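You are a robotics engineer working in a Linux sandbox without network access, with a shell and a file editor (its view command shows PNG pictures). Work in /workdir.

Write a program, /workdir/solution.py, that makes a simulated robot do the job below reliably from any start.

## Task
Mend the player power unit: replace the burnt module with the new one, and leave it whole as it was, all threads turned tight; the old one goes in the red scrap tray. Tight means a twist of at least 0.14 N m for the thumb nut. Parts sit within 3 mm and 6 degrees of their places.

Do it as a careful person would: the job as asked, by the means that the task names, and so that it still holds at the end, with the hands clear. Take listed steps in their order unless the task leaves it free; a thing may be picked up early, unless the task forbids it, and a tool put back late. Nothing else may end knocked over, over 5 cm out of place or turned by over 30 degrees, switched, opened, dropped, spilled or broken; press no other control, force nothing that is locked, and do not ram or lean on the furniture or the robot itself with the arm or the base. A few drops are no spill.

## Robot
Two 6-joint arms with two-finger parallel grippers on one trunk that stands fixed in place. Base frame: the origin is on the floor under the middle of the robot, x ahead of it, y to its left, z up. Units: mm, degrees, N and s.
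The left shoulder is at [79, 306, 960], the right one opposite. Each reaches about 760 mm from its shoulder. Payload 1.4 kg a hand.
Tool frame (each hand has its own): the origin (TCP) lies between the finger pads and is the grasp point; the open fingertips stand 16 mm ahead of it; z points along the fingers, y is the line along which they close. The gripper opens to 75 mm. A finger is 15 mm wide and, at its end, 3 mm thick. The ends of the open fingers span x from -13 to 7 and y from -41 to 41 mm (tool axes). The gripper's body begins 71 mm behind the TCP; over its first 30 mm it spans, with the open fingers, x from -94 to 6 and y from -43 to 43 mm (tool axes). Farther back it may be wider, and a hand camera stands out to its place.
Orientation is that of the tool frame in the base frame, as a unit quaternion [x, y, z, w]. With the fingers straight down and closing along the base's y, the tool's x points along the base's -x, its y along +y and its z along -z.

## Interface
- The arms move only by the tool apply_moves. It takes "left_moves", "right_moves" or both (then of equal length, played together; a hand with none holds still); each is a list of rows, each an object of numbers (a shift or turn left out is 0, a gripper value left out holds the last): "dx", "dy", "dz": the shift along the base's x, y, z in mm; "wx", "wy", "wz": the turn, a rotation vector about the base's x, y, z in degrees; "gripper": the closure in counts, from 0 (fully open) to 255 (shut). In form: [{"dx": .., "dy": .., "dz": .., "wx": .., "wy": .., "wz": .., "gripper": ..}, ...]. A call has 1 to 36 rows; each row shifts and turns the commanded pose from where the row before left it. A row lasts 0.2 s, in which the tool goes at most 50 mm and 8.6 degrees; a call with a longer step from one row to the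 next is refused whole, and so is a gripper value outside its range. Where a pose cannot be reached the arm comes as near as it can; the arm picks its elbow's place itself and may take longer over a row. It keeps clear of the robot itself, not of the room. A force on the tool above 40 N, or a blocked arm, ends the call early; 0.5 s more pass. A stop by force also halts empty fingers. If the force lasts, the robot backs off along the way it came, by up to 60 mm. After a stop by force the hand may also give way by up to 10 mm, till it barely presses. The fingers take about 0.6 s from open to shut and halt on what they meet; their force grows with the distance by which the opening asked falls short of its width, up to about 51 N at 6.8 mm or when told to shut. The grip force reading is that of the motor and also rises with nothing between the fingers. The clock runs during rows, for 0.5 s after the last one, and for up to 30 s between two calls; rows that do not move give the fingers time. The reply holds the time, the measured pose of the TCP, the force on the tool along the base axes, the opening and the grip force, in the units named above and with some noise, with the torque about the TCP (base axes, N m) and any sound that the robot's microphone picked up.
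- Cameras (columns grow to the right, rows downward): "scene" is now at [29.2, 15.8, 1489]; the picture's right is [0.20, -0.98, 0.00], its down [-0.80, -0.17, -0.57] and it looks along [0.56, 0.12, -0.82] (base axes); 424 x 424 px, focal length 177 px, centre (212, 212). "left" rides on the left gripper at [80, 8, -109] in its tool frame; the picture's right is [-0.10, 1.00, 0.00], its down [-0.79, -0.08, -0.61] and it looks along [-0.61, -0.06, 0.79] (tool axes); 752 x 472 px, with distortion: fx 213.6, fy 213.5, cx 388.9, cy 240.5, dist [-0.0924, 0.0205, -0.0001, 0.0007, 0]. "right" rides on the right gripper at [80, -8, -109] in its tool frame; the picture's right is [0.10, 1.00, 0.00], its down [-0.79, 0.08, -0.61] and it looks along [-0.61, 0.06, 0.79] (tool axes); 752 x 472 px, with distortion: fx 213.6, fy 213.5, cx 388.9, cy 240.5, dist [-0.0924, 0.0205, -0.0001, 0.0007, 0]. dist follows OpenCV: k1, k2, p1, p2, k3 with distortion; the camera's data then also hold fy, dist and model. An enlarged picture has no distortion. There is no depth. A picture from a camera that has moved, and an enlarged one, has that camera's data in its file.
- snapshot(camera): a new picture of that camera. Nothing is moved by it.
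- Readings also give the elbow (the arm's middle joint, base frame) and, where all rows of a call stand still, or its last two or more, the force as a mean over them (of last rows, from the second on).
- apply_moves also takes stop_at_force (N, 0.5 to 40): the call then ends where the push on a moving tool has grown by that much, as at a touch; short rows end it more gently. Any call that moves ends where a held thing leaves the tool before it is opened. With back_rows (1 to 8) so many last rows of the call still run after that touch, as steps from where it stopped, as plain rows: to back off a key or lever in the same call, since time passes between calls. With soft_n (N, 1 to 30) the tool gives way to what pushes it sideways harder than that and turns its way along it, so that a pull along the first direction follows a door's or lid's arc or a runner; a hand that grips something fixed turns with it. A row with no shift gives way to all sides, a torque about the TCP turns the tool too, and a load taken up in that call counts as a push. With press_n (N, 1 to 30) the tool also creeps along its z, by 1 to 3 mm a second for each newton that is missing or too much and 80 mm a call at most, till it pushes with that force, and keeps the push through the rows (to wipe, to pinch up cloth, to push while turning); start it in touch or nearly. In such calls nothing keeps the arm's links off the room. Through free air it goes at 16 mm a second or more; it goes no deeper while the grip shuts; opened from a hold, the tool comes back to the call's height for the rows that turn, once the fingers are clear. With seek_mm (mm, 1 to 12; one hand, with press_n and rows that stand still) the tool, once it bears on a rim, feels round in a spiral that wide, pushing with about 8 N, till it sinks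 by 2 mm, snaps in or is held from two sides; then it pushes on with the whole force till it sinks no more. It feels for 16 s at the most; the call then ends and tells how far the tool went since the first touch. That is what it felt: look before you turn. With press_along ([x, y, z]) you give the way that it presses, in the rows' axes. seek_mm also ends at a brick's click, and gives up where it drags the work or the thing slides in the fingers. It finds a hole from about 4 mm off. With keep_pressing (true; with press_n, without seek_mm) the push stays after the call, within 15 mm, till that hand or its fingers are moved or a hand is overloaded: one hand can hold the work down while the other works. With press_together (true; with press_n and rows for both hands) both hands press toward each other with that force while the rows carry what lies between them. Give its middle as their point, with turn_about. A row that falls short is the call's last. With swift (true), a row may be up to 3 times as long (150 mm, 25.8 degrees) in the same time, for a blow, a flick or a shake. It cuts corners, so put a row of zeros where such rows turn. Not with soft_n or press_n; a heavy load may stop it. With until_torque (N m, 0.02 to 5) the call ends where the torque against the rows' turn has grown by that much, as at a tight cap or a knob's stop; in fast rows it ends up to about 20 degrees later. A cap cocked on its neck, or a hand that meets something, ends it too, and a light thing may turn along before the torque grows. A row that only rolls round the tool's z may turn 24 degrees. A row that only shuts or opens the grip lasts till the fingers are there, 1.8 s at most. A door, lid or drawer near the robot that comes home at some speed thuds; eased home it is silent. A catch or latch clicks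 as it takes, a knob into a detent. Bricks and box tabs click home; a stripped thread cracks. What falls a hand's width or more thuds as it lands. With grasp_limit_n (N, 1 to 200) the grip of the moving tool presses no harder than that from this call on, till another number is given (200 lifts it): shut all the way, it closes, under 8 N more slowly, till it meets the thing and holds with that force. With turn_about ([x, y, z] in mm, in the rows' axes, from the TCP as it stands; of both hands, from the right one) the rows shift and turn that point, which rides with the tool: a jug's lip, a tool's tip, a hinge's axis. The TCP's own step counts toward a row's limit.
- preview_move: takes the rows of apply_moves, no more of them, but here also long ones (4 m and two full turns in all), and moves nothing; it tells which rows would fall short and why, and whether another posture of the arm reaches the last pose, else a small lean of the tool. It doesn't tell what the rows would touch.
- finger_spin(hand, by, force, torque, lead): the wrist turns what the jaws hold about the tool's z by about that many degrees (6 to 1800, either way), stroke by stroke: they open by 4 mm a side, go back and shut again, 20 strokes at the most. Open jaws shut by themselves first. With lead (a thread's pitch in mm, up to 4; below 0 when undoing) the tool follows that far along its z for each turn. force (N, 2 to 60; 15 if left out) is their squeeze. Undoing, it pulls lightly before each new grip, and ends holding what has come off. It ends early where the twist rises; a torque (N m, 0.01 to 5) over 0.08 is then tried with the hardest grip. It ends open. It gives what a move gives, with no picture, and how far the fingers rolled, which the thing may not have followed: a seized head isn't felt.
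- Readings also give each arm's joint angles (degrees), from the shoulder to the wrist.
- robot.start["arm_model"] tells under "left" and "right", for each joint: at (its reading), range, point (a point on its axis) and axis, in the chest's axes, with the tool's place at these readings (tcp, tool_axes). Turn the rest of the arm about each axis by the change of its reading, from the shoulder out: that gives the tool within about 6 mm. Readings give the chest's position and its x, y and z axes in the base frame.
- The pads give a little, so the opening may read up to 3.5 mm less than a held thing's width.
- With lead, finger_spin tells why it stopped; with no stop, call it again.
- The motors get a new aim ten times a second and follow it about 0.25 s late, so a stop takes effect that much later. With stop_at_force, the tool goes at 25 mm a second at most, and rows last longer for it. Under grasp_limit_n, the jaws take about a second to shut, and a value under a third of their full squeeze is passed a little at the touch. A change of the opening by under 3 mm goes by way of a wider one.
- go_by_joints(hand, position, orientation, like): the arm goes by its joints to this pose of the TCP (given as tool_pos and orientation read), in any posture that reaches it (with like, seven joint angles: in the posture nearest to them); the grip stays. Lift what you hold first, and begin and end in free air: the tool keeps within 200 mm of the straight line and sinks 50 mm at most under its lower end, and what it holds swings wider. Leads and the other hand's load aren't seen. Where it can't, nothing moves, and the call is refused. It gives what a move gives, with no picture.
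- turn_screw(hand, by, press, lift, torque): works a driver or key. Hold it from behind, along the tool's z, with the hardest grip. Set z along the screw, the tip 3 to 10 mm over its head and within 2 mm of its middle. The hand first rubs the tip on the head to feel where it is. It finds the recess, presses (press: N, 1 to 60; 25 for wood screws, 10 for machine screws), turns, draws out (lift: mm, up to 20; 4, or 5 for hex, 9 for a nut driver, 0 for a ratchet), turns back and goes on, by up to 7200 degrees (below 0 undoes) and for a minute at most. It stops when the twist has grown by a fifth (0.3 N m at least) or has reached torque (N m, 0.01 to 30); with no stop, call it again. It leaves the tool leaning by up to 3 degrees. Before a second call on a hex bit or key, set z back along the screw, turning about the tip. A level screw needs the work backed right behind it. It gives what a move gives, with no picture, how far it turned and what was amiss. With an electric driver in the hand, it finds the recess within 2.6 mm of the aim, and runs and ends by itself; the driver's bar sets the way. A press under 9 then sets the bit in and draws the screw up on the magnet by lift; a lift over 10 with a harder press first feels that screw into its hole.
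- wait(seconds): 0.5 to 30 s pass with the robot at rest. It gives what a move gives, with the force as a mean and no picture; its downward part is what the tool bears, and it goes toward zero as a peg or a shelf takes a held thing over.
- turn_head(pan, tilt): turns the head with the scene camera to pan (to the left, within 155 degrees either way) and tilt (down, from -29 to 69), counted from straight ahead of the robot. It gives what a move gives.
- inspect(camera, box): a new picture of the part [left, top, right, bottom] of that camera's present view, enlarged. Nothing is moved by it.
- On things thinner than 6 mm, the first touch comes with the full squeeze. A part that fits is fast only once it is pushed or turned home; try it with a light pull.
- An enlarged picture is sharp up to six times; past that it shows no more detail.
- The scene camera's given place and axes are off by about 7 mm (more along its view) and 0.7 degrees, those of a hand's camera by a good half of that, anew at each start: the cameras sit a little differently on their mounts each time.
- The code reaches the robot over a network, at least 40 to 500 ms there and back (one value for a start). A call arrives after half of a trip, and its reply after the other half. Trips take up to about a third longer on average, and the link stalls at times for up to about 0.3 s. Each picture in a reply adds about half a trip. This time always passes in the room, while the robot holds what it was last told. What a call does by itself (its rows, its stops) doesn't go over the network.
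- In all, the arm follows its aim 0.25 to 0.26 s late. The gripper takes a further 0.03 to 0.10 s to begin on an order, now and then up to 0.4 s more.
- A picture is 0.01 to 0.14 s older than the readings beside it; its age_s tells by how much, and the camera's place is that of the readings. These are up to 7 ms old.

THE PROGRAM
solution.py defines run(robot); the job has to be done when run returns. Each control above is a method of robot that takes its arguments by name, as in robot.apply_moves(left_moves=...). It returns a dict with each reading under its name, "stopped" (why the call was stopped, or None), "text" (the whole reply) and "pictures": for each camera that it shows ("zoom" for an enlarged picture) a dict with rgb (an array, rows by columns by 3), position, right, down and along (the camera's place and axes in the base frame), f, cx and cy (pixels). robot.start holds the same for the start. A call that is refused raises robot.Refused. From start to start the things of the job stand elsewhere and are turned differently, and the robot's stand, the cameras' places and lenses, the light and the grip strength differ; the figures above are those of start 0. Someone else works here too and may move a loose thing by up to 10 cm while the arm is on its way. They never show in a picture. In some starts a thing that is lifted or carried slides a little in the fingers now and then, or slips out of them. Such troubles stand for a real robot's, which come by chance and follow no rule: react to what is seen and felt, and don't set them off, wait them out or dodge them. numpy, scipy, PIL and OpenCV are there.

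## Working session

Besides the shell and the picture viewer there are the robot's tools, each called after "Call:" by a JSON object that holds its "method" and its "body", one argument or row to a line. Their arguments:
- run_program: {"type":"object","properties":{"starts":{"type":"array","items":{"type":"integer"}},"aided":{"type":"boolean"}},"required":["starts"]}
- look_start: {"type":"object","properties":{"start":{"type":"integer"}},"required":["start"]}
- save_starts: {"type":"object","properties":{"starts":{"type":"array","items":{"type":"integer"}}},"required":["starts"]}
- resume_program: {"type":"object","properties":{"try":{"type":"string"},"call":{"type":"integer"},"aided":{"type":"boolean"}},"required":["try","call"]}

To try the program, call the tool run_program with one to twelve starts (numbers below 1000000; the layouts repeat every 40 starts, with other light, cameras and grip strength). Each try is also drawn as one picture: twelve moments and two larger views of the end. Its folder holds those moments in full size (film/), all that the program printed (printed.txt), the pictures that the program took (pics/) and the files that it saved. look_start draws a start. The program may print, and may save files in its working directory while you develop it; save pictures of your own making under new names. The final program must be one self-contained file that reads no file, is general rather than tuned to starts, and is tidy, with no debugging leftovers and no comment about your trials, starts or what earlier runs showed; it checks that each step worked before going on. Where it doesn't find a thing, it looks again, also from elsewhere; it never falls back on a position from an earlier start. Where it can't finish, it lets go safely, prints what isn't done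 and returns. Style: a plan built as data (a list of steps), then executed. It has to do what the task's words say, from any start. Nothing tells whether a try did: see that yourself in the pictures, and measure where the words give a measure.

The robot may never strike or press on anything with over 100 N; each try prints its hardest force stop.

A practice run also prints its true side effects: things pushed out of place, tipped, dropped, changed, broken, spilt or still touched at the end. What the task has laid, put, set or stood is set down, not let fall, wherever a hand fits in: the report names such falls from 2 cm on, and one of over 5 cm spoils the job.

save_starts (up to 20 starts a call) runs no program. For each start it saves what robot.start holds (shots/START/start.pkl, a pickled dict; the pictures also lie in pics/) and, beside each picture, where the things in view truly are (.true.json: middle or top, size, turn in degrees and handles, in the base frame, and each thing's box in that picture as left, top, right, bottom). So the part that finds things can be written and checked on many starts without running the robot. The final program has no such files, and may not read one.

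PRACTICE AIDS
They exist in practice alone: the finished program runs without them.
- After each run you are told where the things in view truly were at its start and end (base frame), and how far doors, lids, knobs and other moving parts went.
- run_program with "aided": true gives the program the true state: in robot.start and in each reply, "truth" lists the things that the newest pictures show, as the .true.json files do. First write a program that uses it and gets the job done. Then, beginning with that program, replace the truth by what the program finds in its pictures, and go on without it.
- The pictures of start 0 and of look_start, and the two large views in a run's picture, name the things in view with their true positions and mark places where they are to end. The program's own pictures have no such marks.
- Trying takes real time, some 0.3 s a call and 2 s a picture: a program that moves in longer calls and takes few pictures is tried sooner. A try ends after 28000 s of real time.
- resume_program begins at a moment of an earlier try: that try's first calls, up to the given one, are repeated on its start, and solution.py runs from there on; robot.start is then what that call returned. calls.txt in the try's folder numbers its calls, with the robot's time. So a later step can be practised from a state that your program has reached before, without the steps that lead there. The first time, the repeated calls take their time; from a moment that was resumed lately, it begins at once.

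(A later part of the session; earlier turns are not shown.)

```bash
cd /workdir && wc -l src/*.py && cat src/70_planner.py
```

```text
   167 src/10_geometry.py
   278 src/20_vision.py
   194 src/30_things.py
   169 src/35_search.py
    89 src/40_world.py
   191 src/50_arm.py
   243 src/60_bench.py
   314 src/70_planner.py
   281 src/80_hands.py
   413 src/85_job.py
    48 src/90_run.py
  2387 total


# ---------------------------------------------------------------- choosing ways, grips and places

class Obstacles:
    """Convex solids with their poses, and balls (x, y, z, radius)."""

    def __init__(self, solids, balls=((0, 0, -1e3, 0),)):
        most = max(len(solid.planes) for solid, _ in solids)
        self.planes = np.stack([np.resize(solid.planes @ inv(T), (most, 4)) for solid, T in solids])
        self.balls = np.array(balls, float)

    def clearance(self, body):
        to_solids = (self.planes[..., :3] @ body[:, :3].T + self.planes[..., 3:]).max(1).min(0)
        to_balls = (distance.cdist(self.balls[:, :3], body[:, :3]) - self.balls[:, 3:]).min(0)
        return (np.minimum(to_solids, to_balls) - body[:, 3]).min()


def outline_at(thing, T):
    return np.c_[apply(T, thing.outline), np.zeros(len(thing.outline))]


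def lean_of(T):
    """How far the fingers lean ahead, about the line along which they close."""
    return np.degrees(np.arctan2(-T[2, 0], -T[2, 2]))


def hand_yaw(T):
    return np.degrees(np.arctan2(-T[0, 1], T[1, 1]))


def holding_pose(arm, unit):
    """Closed fingertips on the transformer, the hand low and on its side, out of the other's way."""
    point = apply(unit, TRANSFORMER)
    return downward(*point, arm.heading(point), 62) @ flat(0, 0, -16, -90)


def stances(thing, T):
    """The poses that are the same as T to a round thing and have its x axis level."""
    if not thing.round:
        return [T]
    turns = range(0, 180, 30) if abs(T[2, 2]) > 0.95 else [np.degrees(np.arctan2(-T[2, 0], T[2, 1]))]
    return [T @ flat(0, 0, 0, turn) for turn in turns]


def pinch_point(thing, T):
    """Where to take a thing that lies in any way: near the top of its middle part, but a nut by its widest."""
    if not thing.tumbles:
        return (T @ thing.grip_pose() @ inv(PINCH))[:3, 3]
    if thing.round:
        point = apply(T, NUT_DISC)
        return point + UP * max(0, NUT_DISC[2] + lowest(thing, T) - point[2])
    core = 1.3 * thing.middle
    above = apply(T, core) + 100 * UP
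    share = min(solid.crossing(apply(inv(T), above), core[None], 0)[0] for solid in thing.shape.solids)
    return above - UP * (100 * share + thing.grip.depth)


def setting_cost(thing, grip):
    """How awkward it is to set a thing down from this grip, and how far from upright it then lies."""
    costs = [np.inf]
    for face in thing.faces:
        tool = pose(R=face) @ grip
        strain = max(lean_of(tool) - 40, -25 - lean_of(tool), 0)
        if strain <= 25 and abs(tool[2, 1]) < 0.5:
            costs.append(3 * strain + 1.45 * tilt_of(face))
    return min(costs)


def square_grips(thing, T):
    """Grips square to the thing's sides: their cost, its stance, the tool's pose and the axis that they span."""
    point = pinch_point(thing, T)
    for stance, axis, side in product(stances(thing, T), (1, 0), (1, -1)):
        across = side * stance[:3, axis]
        if abs(across[2]) < 0.6 and thing.spans[axis] < 66:
            back = np.cross(UP, across) / norm(np.cross(UP, across))
            for lean in range(-30, 46, 5):
                tool = pose(point, np.c_[back, across, np.cross(back, across)] @ rot(y=-lean)) @ PINCH
                unusual = abs(thing.spans[axis] - thing.grip.width) > 1
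                cost = abs(lean - 12) + 4 * unusual + setting_cost(thing, inv(stance) @ tool)
                if cost < np.inf:
                    yield cost, stance, tool, axis


def both_ways(*values):
    return [0] + [value * side for value in values for side in (1, -1)]


DETOURS = ((0, 0), (50, 0), (0, 60), (50, 60), (0, 120), (100, 120))    # toward the base, and to the left
Grasp = namedtuple("Grasp", "arm grip width held")      # grip: tool in the thing's frame; held: thing in the tool's


class Planner:
    ROOM = 22.0                         # kept round the hand on its way
    SPARE = 14.0                        # by which the fingers open wider than a thing
    HOVER = 32.0

    def __init__(self, bench):
        self.bench, self.world = bench, bench.world

    def obstacles(self, arm, *without):
        other = next(other for other in self.bench.arms.values() if other is not arm)
        solids = self.bench.solids(self.bench.held_by(arm), *without) + [(self.bench.top, self.world.bench())]
        return Obstacles(solids + self.bench.clutter(), other.body(other.tool(), other.opening()))

    def route(self, arm, goal, opening):
        """Poses on the lowest way to the goal that leaves room, or else on the one that leaves most."""
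        start, held, obstacles = arm.tool(), self.bench.held_by(arm), self.obstacles(arm)

        def room(T):
            body = arm.body(T, opening)
            return obstacles.clearance(np.r_[body, outline_at(held, T @ held.place)] if held else body)
        ends = [(T[:3, 3], room(T)) for T in (start, goal)]

        def lack(A, B):
            """By how much the room on a leg falls short; near the ends less is asked."""
            poses = arm.sweep(A, B, step=14, turn=9)
            if min(map(arm.margin, poses)) < min(0, arm.margin(start)) - 2:
                return np.inf
            rooms = np.array([room(T) for T in poses])
            wanted = [min(self.ROOM, *(gap + 0.2 * norm(T[:3, 3] - at) - 3 for at, gap in ends)) for T in poses]
            return max(0, max(wanted - rooms)) if rooms.min() > min(0, ends[0][1], ends[1][1]) - 3 else np.inf

        def gates(T, rise):
            level = min(max(start[2, 3], goal[2, 3]), T[2, 3] + 100) + rise
            poses = [arm.raised(shifted(T, dy=aside), level, inward) for inward, aside in DETOURS]
            return sorted(((lack(T, gate), gate) for gate in poses), key=lambda option: option[0])[:4]

        def ways():
            for rise in (0, 20, 45, 80, 130):
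                for (first, A), (last, B) in product(gates(start, rise), gates(goal, rise)):
                    if max(first, last) < best[0]:
                        yield max(first, lack(A, B), last), [start, A, B, goal]
        best = np.inf, None
        for way in ways():
            best = min(best, way, key=lambda option: option[0])
            if best[0] < 1:
                break
        if best[1] is None:
            raise NoWay(f"there is no clear way for the {arm.name} arm")
        legs = [(A, B) for A, B in zip(best[1], best[1][1:]) if max(apart(A, B)) > 0.5]
        return [T for A, B in legs for T in arm.sweep(A, B) + [B]][:-1] or [goal]

    def fits(self, arm, T, opening, obstacles, room=1.5):
        """Whether the hand can stand at this pose and come to it from above; with room to spare, it sees its tips."""
        sight = np.linspace(self.world.mounts[arm.name][:3, 3], inv(PINCH)[:3, 3], 10)[:-1 if room > 0 else 1]
        sight = np.c_[apply(T, sight), np.zeros(len(sight))]
        return arm.margin(T) > 3 and all(obstacles.clearance(np.r_[arm.body(shifted(T, dz=dz), opening), sight]) > room
                                         for dz in (0, 12, self.HOVER))

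    def viewpoint(self, arm, point, radius, side=0):
        """A pose from which the hand's camera, turned about by side, sees most of the disc round a point, or None."""
        obstacles, heading, held = self.obstacles(arm), arm.heading(point), self.bench.held_by(arm)
        disc = point + np.r_[np.c_[circle(0, 0, radius, 10), np.zeros(10)], [(0, 0, 0)] * 3]
        standing = [(solid, inv(T)) for solid, T in self.bench.solids(held)]
        riding = [(solid, np.eye(4)) for solid in finger_solids(round(arm.opening()) if held else 50)]
        riding += [(solid, held.place) for solid in held.solids] if held else []

        def hidden(T):
            camera = T @ self.world.mounts[arm.name]
            seen = apply(inv(camera), disc)
            shown = (np.abs(seen[:, :2]) < seen[:, 2:] * (1.3, 0.9)).all(1)
            for solid, back in standing + [(solid, inv(T @ place)) for solid, place in riding]:
                shown &= solid.crossing(apply(back, camera[:3, 3]), apply(back, disc), 0) > 1
            return 1 - shown.mean()
        options = [(back + 2 * lean + abs(turn - side) + height, back, lean, turn, height) for back, lean, turn, height
                   in product(range(0, 200, 25), range(0, 41, 10), both_ways(30, 60), (90, 130, 180))]
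        best = 620, None
        for cost, back, lean, turn, height in sorted(options):
            T = downward(*(point + rot(z=heading) @ (-back, 0, height)), heading + turn, lean)
            if cost < best[0] and self.fits(arm, T, 50, obstacles, 1.5 * self.ROOM):
                best = min(best, (cost + 600 * hidden(T), T), key=lambda option: option[0])
        return best[1]

    def usual_grasp(self, arm, thing, T, obstacles, room=1.5):
        """The grip with which the thing is fitted, if the hand can take it so at this pose."""
        if tilt_of(T) > (10 if thing.tumbles else 30):
            return None
        as_before, *others = (thing.grip_pose(turn) for turn in thing.turns)
        others.sort(key=lambda grip: abs(wrap(hand_yaw(T @ grip) - arm.heading(T[:3, 3]))))
        for grip in (as_before, *others):
            if self.fits(arm, T @ grip, thing.grip.width + self.SPARE, obstacles, room):
                return Grasp(arm, grip, thing.grip.width, inv(grip))
        return None

    def grasps(self, thing):
        """Grips from which the thing can be set down upright, or else nearer to that, the plainest first."""
        T, options = self.bench.pose(thing), []
        point = pinch_point(thing, T)
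        for plain, stance, true, axis in square_grips(thing, T):
            ahead = np.cross(true[:3, 1], UP)
            for skew, tilt, lift in product(both_ways(10, 20, 28), both_ways(6, 12), (0, 2, 4)):
                width = thing.spans[axis]
                aside, up = width / 2 * np.abs(np.sin(np.radians([skew, tilt])))
                if aside < 6 and up + lift < 5.5:
                    cost = plain + (1.2 * abs(skew) + 1.6 * abs(tilt)) * (width / thing.spans[1]) ** 2 + 6 * lift
                    options.append((cost, stance, true, rot(z=skew) @ rot(*(tilt * ahead)), lift, width))
        obstacles = {arm: self.obstacles(arm, thing) for arm in self.bench.arms.values()}
        options.sort(key=lambda option: option[0])
        for room, (_, stance, true, R, lift, width) in product((1.5, -1), options):
            tool = shifted(turned(true, R, point), dz=lift)
            for arm in obstacles:
                if self.fits(arm, tool, min(width + self.SPARE, 75), obstacles[arm], room):
                    yield Grasp(arm, inv(T) @ tool, width, inv(shifted(true, dz=lift)) @ stance)

    def free_cells(self, near):
        """Points of the strip along the bench's edge, the nearest first."""
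        right = -150 if self.bench.leaflet is None else self.bench.leaflet[1, 3] + 60
        cells = np.mgrid[self.bench.edge + 30:self.bench.edge + FREE_DEPTH:18, right:640:18].reshape(2, -1).T
        return cells[np.argsort(np.linalg.norm(cells - near, axis=1))]

    def spots(self, arm, thing, rest, cells, room, most_turn=100, tray=None):
        """Ways to set the held thing down, as its pose at rest and the tool's; from a small slant it rights itself."""
        held, width = thing.place, thing.width
        obstacles, others = self.obstacles(arm, thing), Obstacles(self.bench.solids(thing))
        z, edge = (self.world.bench() if tray is None else tray @ flat(0, 0, TRAY_FLOOR))[2, 3], self.bench.edge
        plain = pose(R=rest) @ inv(held)
        tips = [tip for tip in both_ways(10, 20) if -33 < lean_of(plain) + tip < 50 and abs(plain[2, 1]) < 0.35]
        cells = [(x, y) for x, y in cells if others.clearance(np.array([(x, y, z + 8, 0)])) > 6]
        for tip, (x, y) in product(tips, cells):
            for turn in both_ways(*range(20, most_turn + 1, 20)):
                R = rot(z=arm.heading((x, y)) + turn - hand_yaw(plain))
                tool = lying_at(thing, x, y, z, R @ rot(*(-tip * plain[:3, 1])) @ rest) @ inv(held)
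                if arm.margin(tool) < 4:
                    continue
                T = lying_at(thing, x, y, z, R @ rest)
                outline = outline_at(thing, shifted(T, dz=0 if tray is None else room + 3))
                on_strip = edge + 18 < outline[:, 0].min() and outline[:, 0].max() < edge + FREE_DEPTH + 10
                if ((on_strip or tray is not None) and others.clearance(outline) >= room
                        and self.fits(arm, tool, width + self.SPARE, obstacles)):
                    yield T, tool

    def parking(self, arm, thing, taker, near):
        """The tool's pose that stands the thing where the taker's usual grip can get it, or None."""
        obstacles = Obstacles(self.bench.solids(thing) + [(self.bench.top, self.world.bench())])
        cells = [cell for cell in self.free_cells(near) if norm(cell - taker.linkage.base[:2]) < 540]
        return next((tool for room in (24, 12) for T, tool in self.spots(arm, thing, np.eye(3), cells, room)
                     if all(self.usual_grasp(taker, thing, T @ flat(dx, 0, 0, yaw), obstacles, 2.5)
                            for dx, yaw in ((0, 0), (5, 8), (-5, -8)))), None)

    def halfway(self, arm, thing, taker):
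        """The tool's pose that lays the thing near the taker: upright, or else so that the next grip can right it."""
        cells = self.free_cells(taker.linkage.base[:2] + (380, 0))
        obstacles = Obstacles(self.bench.solids(thing) + self.bench.clutter() + [(self.bench.top, self.world.bench())])

        def can_be_righted(T):
            grips = [(tool, min(thing.spans[axis] + self.SPARE, 75)) for cost, _, tool, axis in square_grips(thing, T)
                     if cost < 1.45 * tilt_of(T)]
            return any(one.margin(tool) > 8 and self.fits(one, shifted(tool, dz=2), opening, obstacles)
                       for tool, opening in grips for one in self.bench.arms.values())
        demands = (55, 0), (55, 100), (35, 100), (16, 100)
        for choosy, rest, (room, turn) in product((True, False), thing.faces, demands):
            for T, tool in islice(self.spots(arm, thing, rest, cells, room, turn), 150):
                if tilt_of(T) < 10 or not choosy or can_be_righted(T):
                    return tool
        return None

    def tray_spot(self, arm, thing):
        """The tool's pose that lays the held thing on the tray's floor, or None."""
        tray = self.bench.pose(self.bench.things["tray"])
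        cells = apply(tray, sorted(product(both_ways(8, 16), both_ways(8, 16), [0]), key=norm))[:, :2]
        return next((tool for rest in FACES for _, tool in self.spots(arm, thing, rest, cells, 6, tray=tray)), None)

    def slide(self, goal):
        """Poses through which the closed unit can be slid to the goal without touching anything, or None."""
        start, cover, arm = self.world.unit(), self.bench.things["cover"], self.bench.arms["left"]
        parts = self.bench.unit_parts()
        others, obstacles = Obstacles(self.bench.solids(*parts)), self.obstacles(arm, *parts)

        def room(T):
            return others.clearance(outline_at(cover, T))
        wanted = min(14, room(start) - 2, max(room(goal) - 2, 0))
        for via in (blend(start, goal, 0.5), pose(goal[:3, 3], start[:3, :3]), pose(start[:3, 3], goal[:3, :3]),
                    shifted(start, dy=50), shifted(goal, dy=50), shifted(blend(start, goal, 0.5), dy=90)):
            way = [blend(A, B, share) for A, B in ((start, via), (via, goal)) for share in np.linspace(0, 1, 9)]
            if all(room(T) > wanted and apply(T, cover.corners)[:, 0].min() > self.bench.edge - 25
                   and self.fits(arm, T @ cover.seat.place @ self.knob_grip(start, goal), 44, obstacles) for T in way):
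                return [via, goal]
        return None

    def way_home(self, home):
        """A way for the unit to where it stood, or as near to it as there is room."""
        offsets = sorted(product(both_ways(12, 24), repeat=2), key=norm)
        way = next(filter(None, (self.slide(shifted(home, *offset)) for offset in offsets)), None)
        if way is None:
            raise Setback("there is no clear way back for the power unit")
        return way

    def knob_grip(self, *units):
        """The grip on the cover's knob with the least lean that reaches the unit at all these poses."""
        cover, arm = self.bench.things["cover"], self.bench.arms["left"]
        grips = [cover.grip_pose(lean=lean) for lean in (15, 20, 25, 30, 35)]
        reaching = (grip for grip in grips if all(arm.margin(T @ cover.seat.place @ grip) > 6 for T in units))
        return next(reaching, grips[-1])

    def working_place(self):
        """A way for the unit to a place where the left hand stands upright over both nuts and the right can hold it."""
        unit, (left, right), things = self.world.unit(), self.bench.arms.values(), self.bench.things
        others = Obstacles(self.bench.solids(*self.bench.unit_parts()))
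        x = np.clip(min(unit[0, 3], 440), self.bench.edge + 65, None)
        options = sorted(product(both_ways(15, 30), both_ways(15, 30, 45, 60, 80, 100), both_ways(10, 20)),
                         key=lambda change: norm(change * np.array([1.5, 1, 2])))
        for room, (dx, dy, turn) in product((30, 14, 4), options):
            T = flat(x + dx, 225 + dy, unit[2, 3], turn - 95)
            nuts = [apply(T, (stud, 0, 70)) for stud in STUDS]
            upright = (downward(*nut, left.heading(nut) + yaw) for nut in nuts for yaw in (-100, 0, 100))
            if (self.bench.edge + 55 < T[0, 3] < self.bench.edge + FREE_DEPTH - 50
                    and min(map(left.margin, upright)) > 3 and right.margin(holding_pose(right, T)) > 3
                    and others.clearance(outline_at(things["cover"], T)) > room
                    and others.clearance(right.body(holding_pose(right, T), 0)) > 6):
                way = self.slide(T)
                if way:
                    return way
        raise Setback("there is no room to work on the power unit")
```

```bash
cd /workdir && cat src/80_hands.py
```

```text
# ---------------------------------------------------------------- handling things

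REST = {"left": downward(240, 430, 985, 35, 10), "right": downward(200, -350, 985, -12, 10)}
SQUEEZE = 7.0                           # the fingers are told to shut this much tighter than a thing is wide
GIVE = 4.5                              # on a thing, they do not read more than this under its width
ASIDE = {"cover": (20, 330), "clamp": (90, 160), "heat sink": (90, 210)}    # where parts wait, from the unit


class Hands:
    """Looking for things, taking them and setting them down."""

    def __init__(self, robot):
        self.link = Link(robot)
        self.bench = Workbench(self.link)
        self.planner, self.world, self.things = Planner(self.bench), self.bench.world, self.bench.things
        self.left, self.right = self.bench.arms.values()
        self.holding = False            # the right hand holds the unit down
        self.firmness = cycle((5, 4, 3))    # N with which it does so, from one time to the next
        self.misses = []                # the tool's poses in grips that failed

    def travel(self, arm, goal, opening=None):
        if arm is self.right and self.holding:
            self.holding = False
            arm.push(0)
            arm.shift(dz=50)
        way = self.planner.route(arm, goal, arm.opening() if opening is None else opening)
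        arm.follow(way, opening=opening, swift=True)

    def stand_back(self, arm):
        if apart(arm.tool(), REST[arm.name])[0] > 30:
            self.travel(arm, REST[arm.name])

    def overview(self):
        """The head camera's pictures, with both arms out of its way."""
        for arm in (self.right, self.left):
            self.stand_back(arm)
        return self.bench.scene_views()

    def other(self, arm):
        return self.right if arm is self.left else self.left

    def go_over(self, point, radius, arm=None, side=0):
        """Bring this hand's camera, or else the nearer one that can see it, over a point; gives that arm or None."""
        arms = sorted(self.bench.arms.values(), key=lambda one: (one is not arm, norm(point - one.linkage.base)))
        for viewer in arms:
            self.stand_back(self.other(viewer))
            goal = self.planner.viewpoint(viewer, point, radius, side)
            if goal is None:
                continue
            if np.greater(apart(viewer.tool(), goal), (45, 20)).any():
                try:
                    self.travel(viewer, goal, None if self.bench.held_by(viewer) else 50)
                except NoWay:
                    continue
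                self.bench.take_bearings(viewer)
            return viewer
        return None

    def scan(self, thing, arm):
        """Pictures that may show the thing: where it last was, all of the bench, then the bench bit by bit."""
        def from_above(x, y, radius):
            point = apply(self.world.bench(), (x, y, 20))
            viewer = self.go_over(point, radius, arm, thing.sides[0])
            return [viewer.look(apply(pose(point), np.c_[circle(0, 0, 150), np.zeros(20)]))] if viewer else []
        last = self.world.unit()[:3, 3] if thing.last_known is None else thing.last_known
        if thing.last_known is not None:
            yield from from_above(*last[:2], 50)
        yield from self.overview()[:2]
        arm = None
        for x, y in sorted(product(self.bench.edge + np.array([90, 210]), range(-200, 700, 150)),
                           key=lambda cell: norm(cell - last[:2])):
            yield from from_above(x, y, 70)

    def confirm(self, thing, hint, arm):
        """Whether a close look bears a sighting out; the thing is then taken to lie there."""
        bench, top = self.bench, np.r_[hint.middle[:2], apply(hint.pose, thing.corners)[:, 2].max()]
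        viewer = self.go_over(top, thing.size.max() / 2, arm, thing.sides[0])
        if viewer is None:
            return False
        for sighting in bench.pick_out(viewer.look(around(hint.pose, thing.corners, 30)), thing, hints=[hint.pose]):
            if sighting.worth > SURE:
                bench.believe(thing, sighting)
                if bench.see(viewer, thing):
                    return True
                thing.on = None
        return False

    def search(self, thing, arm=None):
        """Find a loose thing from close by. Faint sightings are followed up last."""
        bench, hints = self.bench, []
        bench.forget(thing)

        def follow_up(least, most):
            for _ in range(most):
                best = max(hints, key=lambda hint: bench.promise(thing, hint), default=None)
                if best is None or bench.promise(thing, best) < least:
                    break
                if self.confirm(thing, best, arm):
                    return True
                hints[:] = [hint for hint in hints if norm(hint.middle - best.middle) > 25]
            return False

        def found_in(view):
            hints.extend(bench.pick_out(view, thing))
            return follow_up(LIKELY, 2)
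        if not (any(map(found_in, self.scan(thing, arm))) or follow_up(0, 5)):
            self.lose(thing, "is not to be found")
        if thing.seat and bench.on_seat(thing, thing.seat.entry):
            bench.put(thing, "unit")
            raise Setback(f"the {thing.name} lies on its seat")

    def lose(self, thing, why):
        """A setback after which the thing is looked for anew, from another side."""
        self.bench.forget(thing)
        thing.sides.rotate()
        raise Setback(f"the {thing.name} {why}")

    def close_in(self, arm, thing, grip, width):
        """Bring the open fingers round a thing, looking on the way down."""
        bench = self.bench

        def aim(height):
            return shifted(bench.pose(thing) @ grip, dz=height)
        planned = aim(0)
        self.travel(arm, aim(Planner.HOVER), min(width + Planner.SPARE, 75))
        for height in (12, 0):
            if thing.on == "unit":
                bench.see_unit(arm)
                if height > 10 and thing.name in INNER_PARTS and not bench.see(arm, thing, least=0.4):
                    self.lose(thing, "does not show on its seat")
            elif not bench.see(arm, thing) and height > 10:
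                self.lose(thing, "does not show where it lay")
            if np.greater(apart(planned, aim(0)), (18, 14)).any():
                raise Setback(f"the {thing.name} is not where it was taken to be")
            arm.settle(aim(height), 2 if height > 10 else 1.2)
            if (arm.tool() - aim(height))[2, 3] > 4.5:
                raise Setback(f"the fingers do not get down to the {thing.name}")

    def shut_on(self, arm, thing, width):
        if not width - GIVE < arm.grip(width - SQUEEZE) < width + 2.5:
            raise Setback(f"the fingers closed to {arm.opening():.1f} mm on the {thing.name}, not to {width:.0f}")

    def in_hand(self, arm, thing):
        """Whether the thing shows in the fingers; a setback if they have closed on nothing."""
        if arm.opening() < thing.width - GIVE:
            self.lose(thing, "has slipped out of the fingers")
        return self.bench.see(arm, thing) or self.bench.see(arm, thing, np.multiply(HELD, 3))

    def well_held(self, arm, thing):
        """Whether the thing shows in the fingers, in about the usual grip."""
        return self.in_hand(arm, thing) and any(
            np.less(apart(thing.grip_pose(turn) @ thing.place, np.eye(4)), (7, 17)).all() for turn in thing.turns)

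    def pick(self, thing, grasp):
        arm, grip, width, held = grasp
        self.close_in(arm, thing, grip, width)
        self.shut_on(arm, thing, width)
        start = arm.tool()
        held = pose((inv(start) @ self.bench.pose(thing) @ grip)[:3, 3] * (1, 0, 1)) @ held
        arm.shift(dz=16 + 3 * thing.weight)
        if arm.tool()[2, 3] < start[2, 3] + 4:
            arm.shift(dz=-14)
            self.lose(thing, "does not come up")
        thing.on, thing.place, thing.width = arm.name, held, width
        self.in_hand(arm, thing)

    def set_down(self, arm, thing, tool):
        """Lower the held thing till it is borne, if a spot was found for it, and let go."""
        if tool is None:
            raise Setback(f"there is no free spot for the {thing.name}")
        self.travel(arm, shifted(tool, dz=18))
        before = thing.place
        if self.in_hand(arm, thing):
            if thing.flip is not None and apart(before, thing.place)[1] > 120:
                before = before @ thing.flip
            if np.greater(apart(before, thing.place), (6, 10)).any():
                raise Setback(f"the {thing.name} has moved in the fingers")
            arm.line(shifted(tool @ before @ inv(thing.place), dz=5))
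        if not any(arm.sink(7) > 3 for _ in range(6)):
            raise Setback(f"nothing bears the {thing.name}")
        arm.push(0.5)
        self.let_go(arm, thing, "bench")
        self.bench.put(thing, "bench", self.bench.rested(arm.eye(), thing, self.bench.pose(thing), 28))

    def let_go(self, arm, thing, on):
        self.bench.put(thing, on)
        arm.grip(min(thing.width + Planner.SPARE, 75))
        arm.shift(dz=Planner.HOVER + 4)

    def lay_down(self, arm, thing, tool):
        """Set the held thing down and look how it lies."""
        self.set_down(arm, thing, tool)
        if not self.bench.see(arm, thing):
            self.search(thing, arm)

    def hand_over(self, arm, thing, taker):
        """Lay the held thing where the taker gets a better grip on it."""
        offset = ASIDE.get(thing.name, (25, 150)) if arm is taker is self.left else (0, -170)
        tool = self.planner.parking(arm, thing, taker, self.world.unit()[:2, 3] + offset)
        self.lay_down(arm, thing, self.planner.halfway(arm, thing, taker) if tool is None else tool)

    def pick_up(self, thing, taker):
        """Take a thing from the bench: by the taker's usual grip, or else by any that brings it nearer to that."""
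        if thing.on is None or thing.seen_by not in self.bench.arms:
            self.search(thing)
        T = self.bench.pose(thing)

        def makeshifts():
            self.stand_back(taker)
            yield from self.planner.grasps(thing)

        def promising(grasp):
            return grasp and sum(np.less(apart(T @ grasp.grip, miss), (15, 20)).all() for miss in self.misses) < 2
        self.stand_back(self.other(taker))
        usual = self.planner.usual_grasp(taker, thing, T, self.planner.obstacles(taker, thing))
        grasp = next(filter(promising, chain([usual], makeshifts())), None)
        if grasp is None:
            self.misses.clear()
            self.lose(thing, "lies where neither hand can get at it")
        try:
            self.pick(thing, grasp)
        except Setback:
            self.misses.append(T @ grasp.grip)
            if thing.on == "bench":
                self.bench.forget(thing)
            raise

    def fetch(self, thing, taker):
        """Get a thing into the taker's usual grip, by way of the bench as often as it takes."""
        for _ in range(8):
            arm = self.bench.arms.get(thing.on)
            if arm is None:
                self.pick_up(thing, taker)
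            elif arm is taker and self.well_held(arm, thing):
                return
            else:
                self.hand_over(arm, thing, taker)
        raise Setback(f"the {thing.name} does not come into a good grip")

    def hold_unit(self):
        """The right hand's closed fingertips hold the open unit down by its transformer."""
        arm = self.right
        if self.holding:
            return

        def aim(height):
            return shifted(holding_pose(arm, self.world.unit()), dz=height)
        self.travel(arm, arm.raised(aim(0), aim(95)[2, 3], 40), 40)
        self.bench.see_fingers(arm)
        self.bench.see_unit(arm)
        self.travel(arm, aim(40), 1)
        self.bench.see_unit(arm)
        arm.settle(aim(8), 2)
        self.holding = True
        arm.sink(14)
        for force in np.linspace(2, next(self.firmness), 3):
            arm.push(force)
            if np.greater(np.abs((inv(self.world.unit()) @ (arm.tool() - aim(2.5)))[:3, 3]), (10, 13, 4)).any():
                raise Setback("the right hand does not bear on the transformer")

    def withdraw(self, arm):
        """Ease off, let go of all that is not carried, and come up into free air."""
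        thing = self.bench.held_by(arm)
        if thing and arm.opening() < thing.width - GIVE:
            self.bench.forget(thing)
        if arm.lead.any():
            arm.push(0)
        if arm is self.right:
            self.holding = False
        if arm.reading("gripper_force") > 5 and arm.opening() > 3 and not self.bench.held_by(arm):
            arm.grip(min(arm.opening() + Planner.SPARE, 75))
        T = arm.tool()
        if T[2, 3] < self.world.bench()[2, 3] + 100:
            self.link.heard = ""
            arm.line(arm.raised(T, T[2, 3] + 35))
            if "snap" in self.link.heard and self.bench.held_by(arm):
                arm.line(T, step=6)
                self.let_go(arm, thing, "unit")
                raise Setback(f"the {thing.name} has caught in the unit")
```

```bash
cd /workdir && cat src/85_job.py src/90_run.py
```

```text
# ---------------------------------------------------------------- the steps of the job

STROKE = 200.0                          # degrees that the wrist turns a nut at a time
PITCH = 0.8
STROKE_RISE = PITCH * STROKE / 360
TIGHT, TIGHT_ENOUGH = 0.3, 0.23         # N m as they read, with about 0.025 of the wrist's own friction
BEARING = 20.0                          # N on the nut, so that the unit does not turn along
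PROBES = (((0, 0), (0, 0)), ((0, 0), (1.2, 0), (-1.2, 0)), ((0, 0), (0, 1.2), (0, -1.2)))   # after each look
SPIRAL = [rot(z=angle) @ (6 * np.sin(np.radians(angle / 6)), 0, 0) for angle in range(0, 1081, 40)]     # out and in
STAR = [rot(z=angle / 6) @ (4 * np.sin(np.radians(angle)), 0, 0) for angle in range(0, 1081, 40)]       # to and fro
STACK = ("new module", "heat sink", "clamp", "cover")   # from the bottom up
GAZES = ((12, 55), (24, 49), (2, 60), (12, 44))         # pan and tilt of the head


class Job(Hands):
    """Each step reads the state that it finds, so that it can be begun again after a setback."""

    def __init__(self, robot):
        super().__init__(robot)
        self.home = None                # where the unit stood
        self.working_place = None       # where it was brought to be worked on
        self.fitted = set()             # the parts of the stack that were seen to lie flat on their seats
        self.gazes = cycle(GAZES)

    def recover(self):
        for arm in (self.left, self.right):
            self.withdraw(arm)
        if not self.bench.unit_found:
            self.locate_unit()

    def locate_unit(self):
        """Find the unit with the head camera, from another angle each time, then look at it from close by."""
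        bench = self.bench
        pan, tilt = next(self.gazes)
        self.link.call("turn_head", pan=pan, tilt=tilt)
        views = self.overview()
        if not bench.find_unit(views) and self.home is None:
            raise Setback("the power unit is not in sight")
        bench.unit_found = True
        bench.find_fixtures(views[-1])
        arm = self.go_over(apply(self.world.unit(), (0, 0, 54)), 45, self.left)
        if arm is None:
            bench.unit_found = False
            raise Setback("neither hand can get a view of the power unit")
        if not bench.held_by(arm):
            bench.see_fingers(arm)
        bench.see_unit(arm)
        return views

    def note_loose(self, views):
        """Note where the things stand that the unit and the hands have to keep clear of."""
        for thing in (self.things[name] for name in (*LANDMARKS, "new module")):
            if thing.on in (None, "bench"):
                self.bench.note(thing, [views[1], views[0], views[2]])

    def survey(self):
        views = self.locate_unit()
        self.bench.find_fixtures(views[-1])
        self.note_loose(views)

    def slide_unit(self, way):
        """Slide the closed unit by the cover's knob, bearing part of its weight."""
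        arm, cover, world = self.left, self.things["cover"], self.world
        self.close_in(arm, cover, self.planner.knob_grip(world.unit(), way[-1]), cover.grip.width)
        self.shut_on(arm, cover, cover.grip.width)
        hold = inv(world.unit()) @ arm.tool()
        if self.home is None:
            self.home = world.unit()
        try:
            arm.push(-2.5)
            for T in way:
                arm.line(T @ hold, step=10, down=-2.5)
            goal = way[-1] @ hold
            trailing = pose(np.r_[arm.tool()[:2, 3], goal[2, 3]], arm.tool()[:3, :3])
            arm.line(blend(trailing, goal, 1.9), step=6, down=-2.5)
            arm.push(0)
        finally:
            T = arm.tool() @ inv(hold)
            world.state[World.UNIT] = *T[:2, 3], yaw_of(T)
            world.loosen(World.UNIT, (3, 3, 2))
        arm.grip(cover.grip.width + Planner.SPARE)
        arm.shift(dz=Planner.HOVER)
        self.bench.see_unit(arm)
        if np.greater(apart(world.unit(), way[-1]), (20, 10)).any():
            raise Setback("the power unit has not come along")

    def draw_near(self):
        self.slide_unit(self.planner.working_place())
        self.working_place = self.world.unit()

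    def put_back(self):
        self.note_loose(self.overview())
        self.slide_unit(self.planner.way_home(self.home))

    def nut_pose(self, T, turn):
        """The tool upright round a nut at this pose, turned by that much from the middle of the wrist's range."""
        return flat(*T[:3, 3], self.left.heading(T[:3, 3]) + turn) @ self.things[NUTS[0]].grip_pose()

    def see_nut(self, nut):
        """How high the nut stands over its seat."""
        self.world.loosen(World.UNIT, (1.5, 1.5, 1))
        self.bench.see_unit(self.left)
        if not any(self.bench.see(self.left, nut, slack) for slack in ((0.5, 0.5, 2, 1, 1, 0.1), (1, 1, 4, 3, 3, 0.1))):
            self.lose(nut, "does not show on its stud")
        height = self.bench.off_seat(nut)[2]
        nut.place = shifted(nut.seat.place, dz=max(height, 0))
        return height

    def go_to_nut(self, nut, turn):
        T = self.bench.pose(nut)
        self.close_in(self.left, nut, inv(T) @ self.nut_pose(T, turn), nut.grip.width)

    def arc(self, nut, first, last):
        return [self.nut_pose(self.bench.pose(nut), turn) for turn in np.linspace(first, last, 10)]

    def turn_nut(self, nut, strokes):
        """Quick strokes of the wrist, bearing lightly on a nut that turns freely; below zero they screw it on."""
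        way = np.sign(strokes)
        for _ in range(abs(strokes)):
            arc = self.arc(nut, -way * STROKE / 2, way * STROKE / 2)
            self.left.settle(arc[0], 1.5)
            loaded = [shifted(T, dz=-1.2 if way > 0 else -2.5) for T in arc[1:]]
            self.left.follow([nut.grip.width - 2.5, *loaded, arc[-1], nut.grip.width + 10, *arc[-2::-1]], swift=True)
            height = self.bench.off_seat(nut)[2] + way * STROKE_RISE
            nut.place = shifted(nut.seat.place, dz=min(height, nut.seat.rest))

    def unscrew(self, name):
        nut, arm = self.things[name], self.left
        if nut.on == "unit":
            self.go_to_nut(nut, -STROKE / 2)
            for _ in range(7):
                near_end = self.see_nut(nut) > nut.seat.rest - 1.2
                self.turn_nut(nut, 3)
                if near_end:
                    break
            self.see_nut(nut)
            arm.settle(self.nut_pose(self.bench.pose(nut), -STROKE / 2), 1)
            self.draw_off(nut)
        self.lay_aside(nut)

    def draw_off(self, thing):
        """Pull the thing straight up off the unit, no harder than it takes."""
        arm = self.left
        self.shut_on(arm, thing, thing.grip.width)
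        held, start = inv(arm.tool()) @ self.bench.pose(thing), arm.tool()

        def rise():
            return arm.tool()[2, 3] - start[2, 3]
        for pull in (3, 4.5, 6, 7.5, 9) if thing.seat.snaps else ():
            arm.push(-pull)
            if rise() > 3:
                break
        for height in (11, thing.seat.lift + 4):
            arm.line(shifted(start, dz=height), step=6, down=-thing.weight)
            if rise() < 0.35 * height:
                arm.line(start, step=6, down=0)
                raise Setback(f"the {thing.name} does not come off")
        thing.on, thing.place, thing.width, arm.lead = arm.name, held, thing.grip.width, np.zeros(6)
        self.world.loosen(World.UNIT, (1, 1, 1))
        self.in_hand(arm, thing)

    def lay_aside(self, thing):
        """Leave the thing on the bench, clear of the unit."""
        for _ in range(4):
            if thing.on is None:
                self.search(thing)
            if thing.on == "bench":
                unit = Obstacles([(solid, self.bench.pose(part)) for part in self.bench.unit_parts()
                                  for solid in part.solids])
                if unit.clearance(outline_at(thing, self.bench.pose(thing))) > 7:
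                    return
                self.pick_up(thing, self.left)
            self.hand_over(self.bench.arms[thing.on], thing, self.left)
        raise Setback(f"the {thing.name} does not lie clear of the unit")

    def free(self, thing):
        """Take a part that sits on the unit into the left hand."""
        self.fitted.discard(thing.name)
        inside = thing.name in INNER_PARTS
        if inside and not self.holding:
            self.stand_back(self.left)
            self.hold_unit()
        self.close_in(self.left, thing, thing.grip_pose(lean=25 if inside else None), thing.grip.width)
        self.draw_off(thing)

    def take_off(self, name):
        thing = self.things[name]
        if thing.on == "unit":
            self.free(thing)
        self.lay_aside(thing)

    def in_tray(self, thing):
        """Whether the thing lies in the tray, as a fresh look at the tray shows."""
        bench, tray = self.bench, self.things["tray"]
        if tray.on and apart(bench.pose(tray), bench.pose(thing))[0] > 150:
            return False
        if not (tray.on and bench.see(bench.arms[thing.seen_by], tray)):
            self.search(tray)
        return (np.abs(apply(inv(bench.pose(tray)) @ bench.pose(thing), thing.middle)) < (40, 36, 22)).all()

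    def scrap(self, name):
        thing, tray = self.things[name], self.things["tray"]
        if thing.on == "unit":
            self.free(thing)
        self.stand_back(self.right)
        for _ in range(5):
            if thing.on is None or thing.on == "bench" and thing.seen_by == "scene":
                self.search(thing)
            if thing.on == "bench":
                if self.in_tray(thing):
                    return
                self.pick_up(thing, self.left)
            arm = self.bench.arms[thing.on]
            self.search(tray, arm)
            tool = self.planner.tray_spot(arm, thing)
            if tool is None:
                self.hand_over(arm, thing, self.other(arm))
                self.pick_up(thing, self.other(arm))
                continue
            self.travel(arm, shifted(tool, dz=30))
            if not self.bench.see(arm, tray):
                self.lose(tray, "does not show where it stood")
            self.lay_down(arm, thing, tool)
        raise Setback(f"the {thing.name} does not lie in the tray")

    def over_seat(self, thing, height):
        """The tool's pose that brings the held thing that high over its seat."""
        seat = self.world.unit() @ thing.seat.place
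        usual = self.nut_pose(seat, STROKE / 2) if thing.name in NUTS else seat @ thing.grip_pose()
        poses = [seat @ flat(0, 0, height, turn) @ inv(thing.place) for turn in thing.turns]
        return min(poses, key=lambda T: apart(T, usual)[1])

    def lower(self, thing):
        """Lower the held thing till it is borne; gives how high it then stands over its seat."""
        for _ in range(int(thing.seat.entry / 4) + 4):
            if self.left.sink(4) > 3 + 2.5 * thing.weight:
                break
        return self.bench.off_seat(thing)[2]

    def gauge(self, nut):
        """Touch the cover with the held nut: a picture gives its direction well, but hardly its distance."""
        arm, bench = self.left, self.bench
        inward = self.world.unit()[:3, 0] * -0.3 * nut.seat.place[0, 3]
        for height in (nut.seat.entry + 7, 4):
            arm.line(shifted(self.over_seat(nut, height), *inward))
        error = self.lower(nut)
        if abs(error) > 3.5:
            self.start_afresh(nut, f"meets the cover {error:.1f} mm from where it should")
        sight = apply(bench.pose(nut), NUT_DISC) - arm.eye()
        bench.put(nut, arm.name, shifted(bench.pose(nut), *(-error * sight / sight[2])))
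        arm.shift(dz=nut.seat.entry + 8)
        arm.line(self.over_seat(nut, nut.seat.entry + 6))
        bench.see_unit(arm)

    def offer(self, thing):
        """Bring the held thing over its mate, looking at both on the way down."""
        arm, bench, seat = self.left, self.bench, thing.seat
        self.travel(arm, self.over_seat(thing, seat.lift + 12))
        bench.see_unit(arm)
        if not self.well_held(arm, thing):
            raise Setback(f"the {thing.name} does not show in the fingers as it should")
        self.check_under(thing)
        arm.settle(self.over_seat(thing, seat.entry + 9), 1.5)
        if thing.name != "cover":       # it hides the case from here on
            bench.see_unit(arm)
        self.in_hand(arm, thing)
        if thing.name in NUTS:
            self.gauge(thing)

    def rub(self, thing, offsets, load):
        """Move the held thing about on its mate under a light load, so that it goes in where it fits."""
        middle = self.over_seat(thing, self.bench.off_seat(thing)[2])
        self.left.push(load)
        self.left.follow([shifted(middle, *offset) for offset in offsets], down=load)

    def press_home(self, thing):
        """Whether it snaps in under a push, and then stands a pull that is lighter than the unit."""
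        for force in (3, 5.5, 8):
            self.left.push(force)
            if "snap" not in self.link.heard and force > 3:
                self.rub(thing, STAR, force / 2)
            if "snap" in self.link.heard:
                break
        self.left.push(-2)
        return "snap" in self.link.heard and self.bench.off_seat(thing)[2] < 3

    def feel_in(self, thing, probe):
        """Whether the held thing goes home when it is lowered this far off the middle of its seat."""
        arm, seat = self.left, thing.seat
        arm.settle(shifted(self.over_seat(thing, seat.entry + 2), *probe), 0.7)
        if seat.rest + 1 < self.lower(thing) < seat.entry + 3.5:
            self.rub(thing, SPIRAL, 1.5)
            self.lower(thing)
        if arm.opening() < thing.width - GIVE:
            self.lose(thing, "has slipped out of the fingers")
        *aside, height = self.bench.off_seat(thing)
        placed = -4 < height < seat.inside and (norm(aside) < 4 or "snap" in self.link.heard)
        return placed and (not seat.snaps or self.press_home(thing))

    def mate(self, thing):
        """Get the thing into the left hand and put it onto its mate."""
        self.fetch(thing, self.left)
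        self.stand_back(self.right)
        for probes in PROBES:
            self.offer(thing)
            self.link.heard = ""
            if any(self.feel_in(thing, probe) for probe in probes):
                return
            self.withdraw(self.left)
        if thing.name == "clamp":
            self.fitted.discard("heat sink")
        self.start_afresh(thing, "does not go home")

    def start_afresh(self, thing, why):
        """Lay the held thing aside, to be looked at and gripped anew."""
        self.withdraw(self.left)
        self.lay_aside(thing)
        self.lose(thing, why)

    def check_seat(self, thing):
        """Look whether a part of the stack lies flat on its seat."""
        self.fitted.discard(thing.name)
        if not self.bench.see(self.left, thing, (2, 2, 2, 3, 3, 3)):
            self.lose(thing, "does not show on its seat")
        if not self.bench.on_seat(thing, max(3, thing.seat.entry / 2)):
            raise Setback(f"the {thing.name} does not lie flat on its seat")
        thing.place = thing.seat.place
        self.fitted.add(thing.name)

    def check_under(self, thing):
        """The heat sink lies loose till the clamp holds it, and the clamp can push it off."""
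        if thing.name == "clamp":
            self.check_seat(self.things["heat sink"])

    def fit(self, name):
        """Put a part of the stack on its seat; a lower one that has come out of place is fitted again first."""
        thing, arm = self.things[name], self.left
        for level, lower in enumerate(STACK[:STACK.index(name)]):
            if lower not in self.fitted:
                for upper in STACK[:level:-1]:
                    self.take_off(upper)
                self.fit(lower)
        if thing.on == "unit":
            self.free(thing)
        self.mate(thing)
        arm.push(0.5 + thing.weight)
        self.let_go(arm, thing, "unit")
        if name != "cover":
            self.bench.see_unit(arm)
        self.check_seat(thing)
        self.check_under(thing)
        self.bench.see_unit(arm)

    def screw_on(self, name):
        """Run the nut down by quick strokes till it is near its seat, and by slow ones from there on."""
        nut, arm = self.things[name], self.left
        near = 2 if nut.on == "unit" else 0.7
        if nut.on == "unit":
            self.go_to_nut(nut, STROKE / 2)
        else:
            self.mate(nut)
            arm.push(0.5)
            self.bench.put(nut, "unit", self.world.unit() @ shifted(nut.seat.place, dz=nut.seat.rest))
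            arm.grip(nut.grip.width + 10)
        for turn in range(14):
            height = self.see_nut(nut)
            if apart(self.world.unit(), self.working_place)[1] > 20:
                arm.shift(dz=Planner.HOVER)
                self.draw_near()
                raise Setback("the power unit has turned along")
            if turn > 2 and height > nut.seat.rest - 1.2:
                arm.settle(self.nut_pose(self.bench.pose(nut), STROKE / 2), 1)
                self.draw_off(nut)
                self.start_afresh(nut, "does not take the thread")
            if height > near + STROKE_RISE:
                self.turn_nut(nut, -min(int((height - near) / STROKE_RISE), 4))
            elif self.tighten(nut) > TIGHT_ENOUGH and self.see_nut(nut) < 1.2:
                return arm.shift(dz=Planner.HOVER)
        raise Setback(f"the {name} does not turn tight")

    def tighten(self, nut):
        """A slow stroke with the hardest grip; gives the greatest twist that it met.

        Once the nut is down the twist rises within an eighth of a turn, so the stroke goes no farther than that.
        """
        arm, readings, twists, turn, under_load = self.left, [0, 0, 0], [0], 0, 0
        arm.settle(shifted(self.nut_pose(self.bench.pose(nut), STROKE / 2), dz=1.5), 1)
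        arm.grip(0)
        arm.push(BEARING)
        start = arm.tool()
        while turn < STROKE - 10 and twists[-1] < TIGHT and under_load < 45:
            step = 12 if turn and max(readings[-2:]) < TIGHT / 2 else 4
            turn, under_load = turn + step, under_load + step * (twists[-1] > TIGHT / 3)
            arm.line(turned(start, rot(z=-turn), start[:3, 3]), rows=2, down=BEARING)
            readings.append(arm.reading("ft_torque")[2])
            twists.append(max(np.mean(readings[-3:]), readings[-1] - 0.1))
        arm.push(0)
        arm.follow([nut.grip.width + 10, *self.arc(nut, STROKE / 2 - turn, STROKE / 2)], swift=True)
        return max(twists)

    def stand_clear(self):
        for arm in (self.right, self.left):
            self.stand_back(arm)

    def empty_hands(self):
        """Set down whatever is still held."""
        for arm in (self.left, self.right):
            self.withdraw(arm)
            thing = self.bench.held_by(arm)
            if thing:
                self.set_down(arm, thing, self.planner.halfway(arm, thing, arm))


# ---------------------------------------------------------------- the plan

PLAN = [
    ("survey",),
    ("draw_near",),
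    ("unscrew", "left nut"),
    ("unscrew", "right nut"),
    ("take_off", "cover"),
    ("take_off", "clamp"),
    ("take_off", "heat sink"),
    ("scrap", "burnt module"),
    ("fit", "new module"),
    ("fit", "heat sink"),
    ("fit", "clamp"),
    ("fit", "cover"),
    ("screw_on", "right nut"),
    ("screw_on", "left nut"),
    ("put_back",),
    ("stand_clear",),
]
RETREAT = [("empty_hands",), ("stand_clear",)]
ATTEMPTS = 12


def carry_out(job, step):
    """Whether the step was done, in one of several attempts."""
    for attempt in range(ATTEMPTS):
        try:
            if attempt:
                job.recover()
            getattr(job, step[0])(*step[1:])
            return True
        except (Setback, ValueError, cv2.error) as setback:     # the last two: a picture gave nothing to fit
            print(f"{' '.join(step)}: {setback}")
    return False


def run(robot):
    job = Job(robot)
    for index, step in enumerate(PLAN):
        if not carry_out(job, step):
            for last_step in RETREAT:
                carry_out(job, last_step)
            print("Not done:", "; ".join(" ".join(step) for step in PLAN[index:]))
            return
    print("The power unit is mended.")
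```

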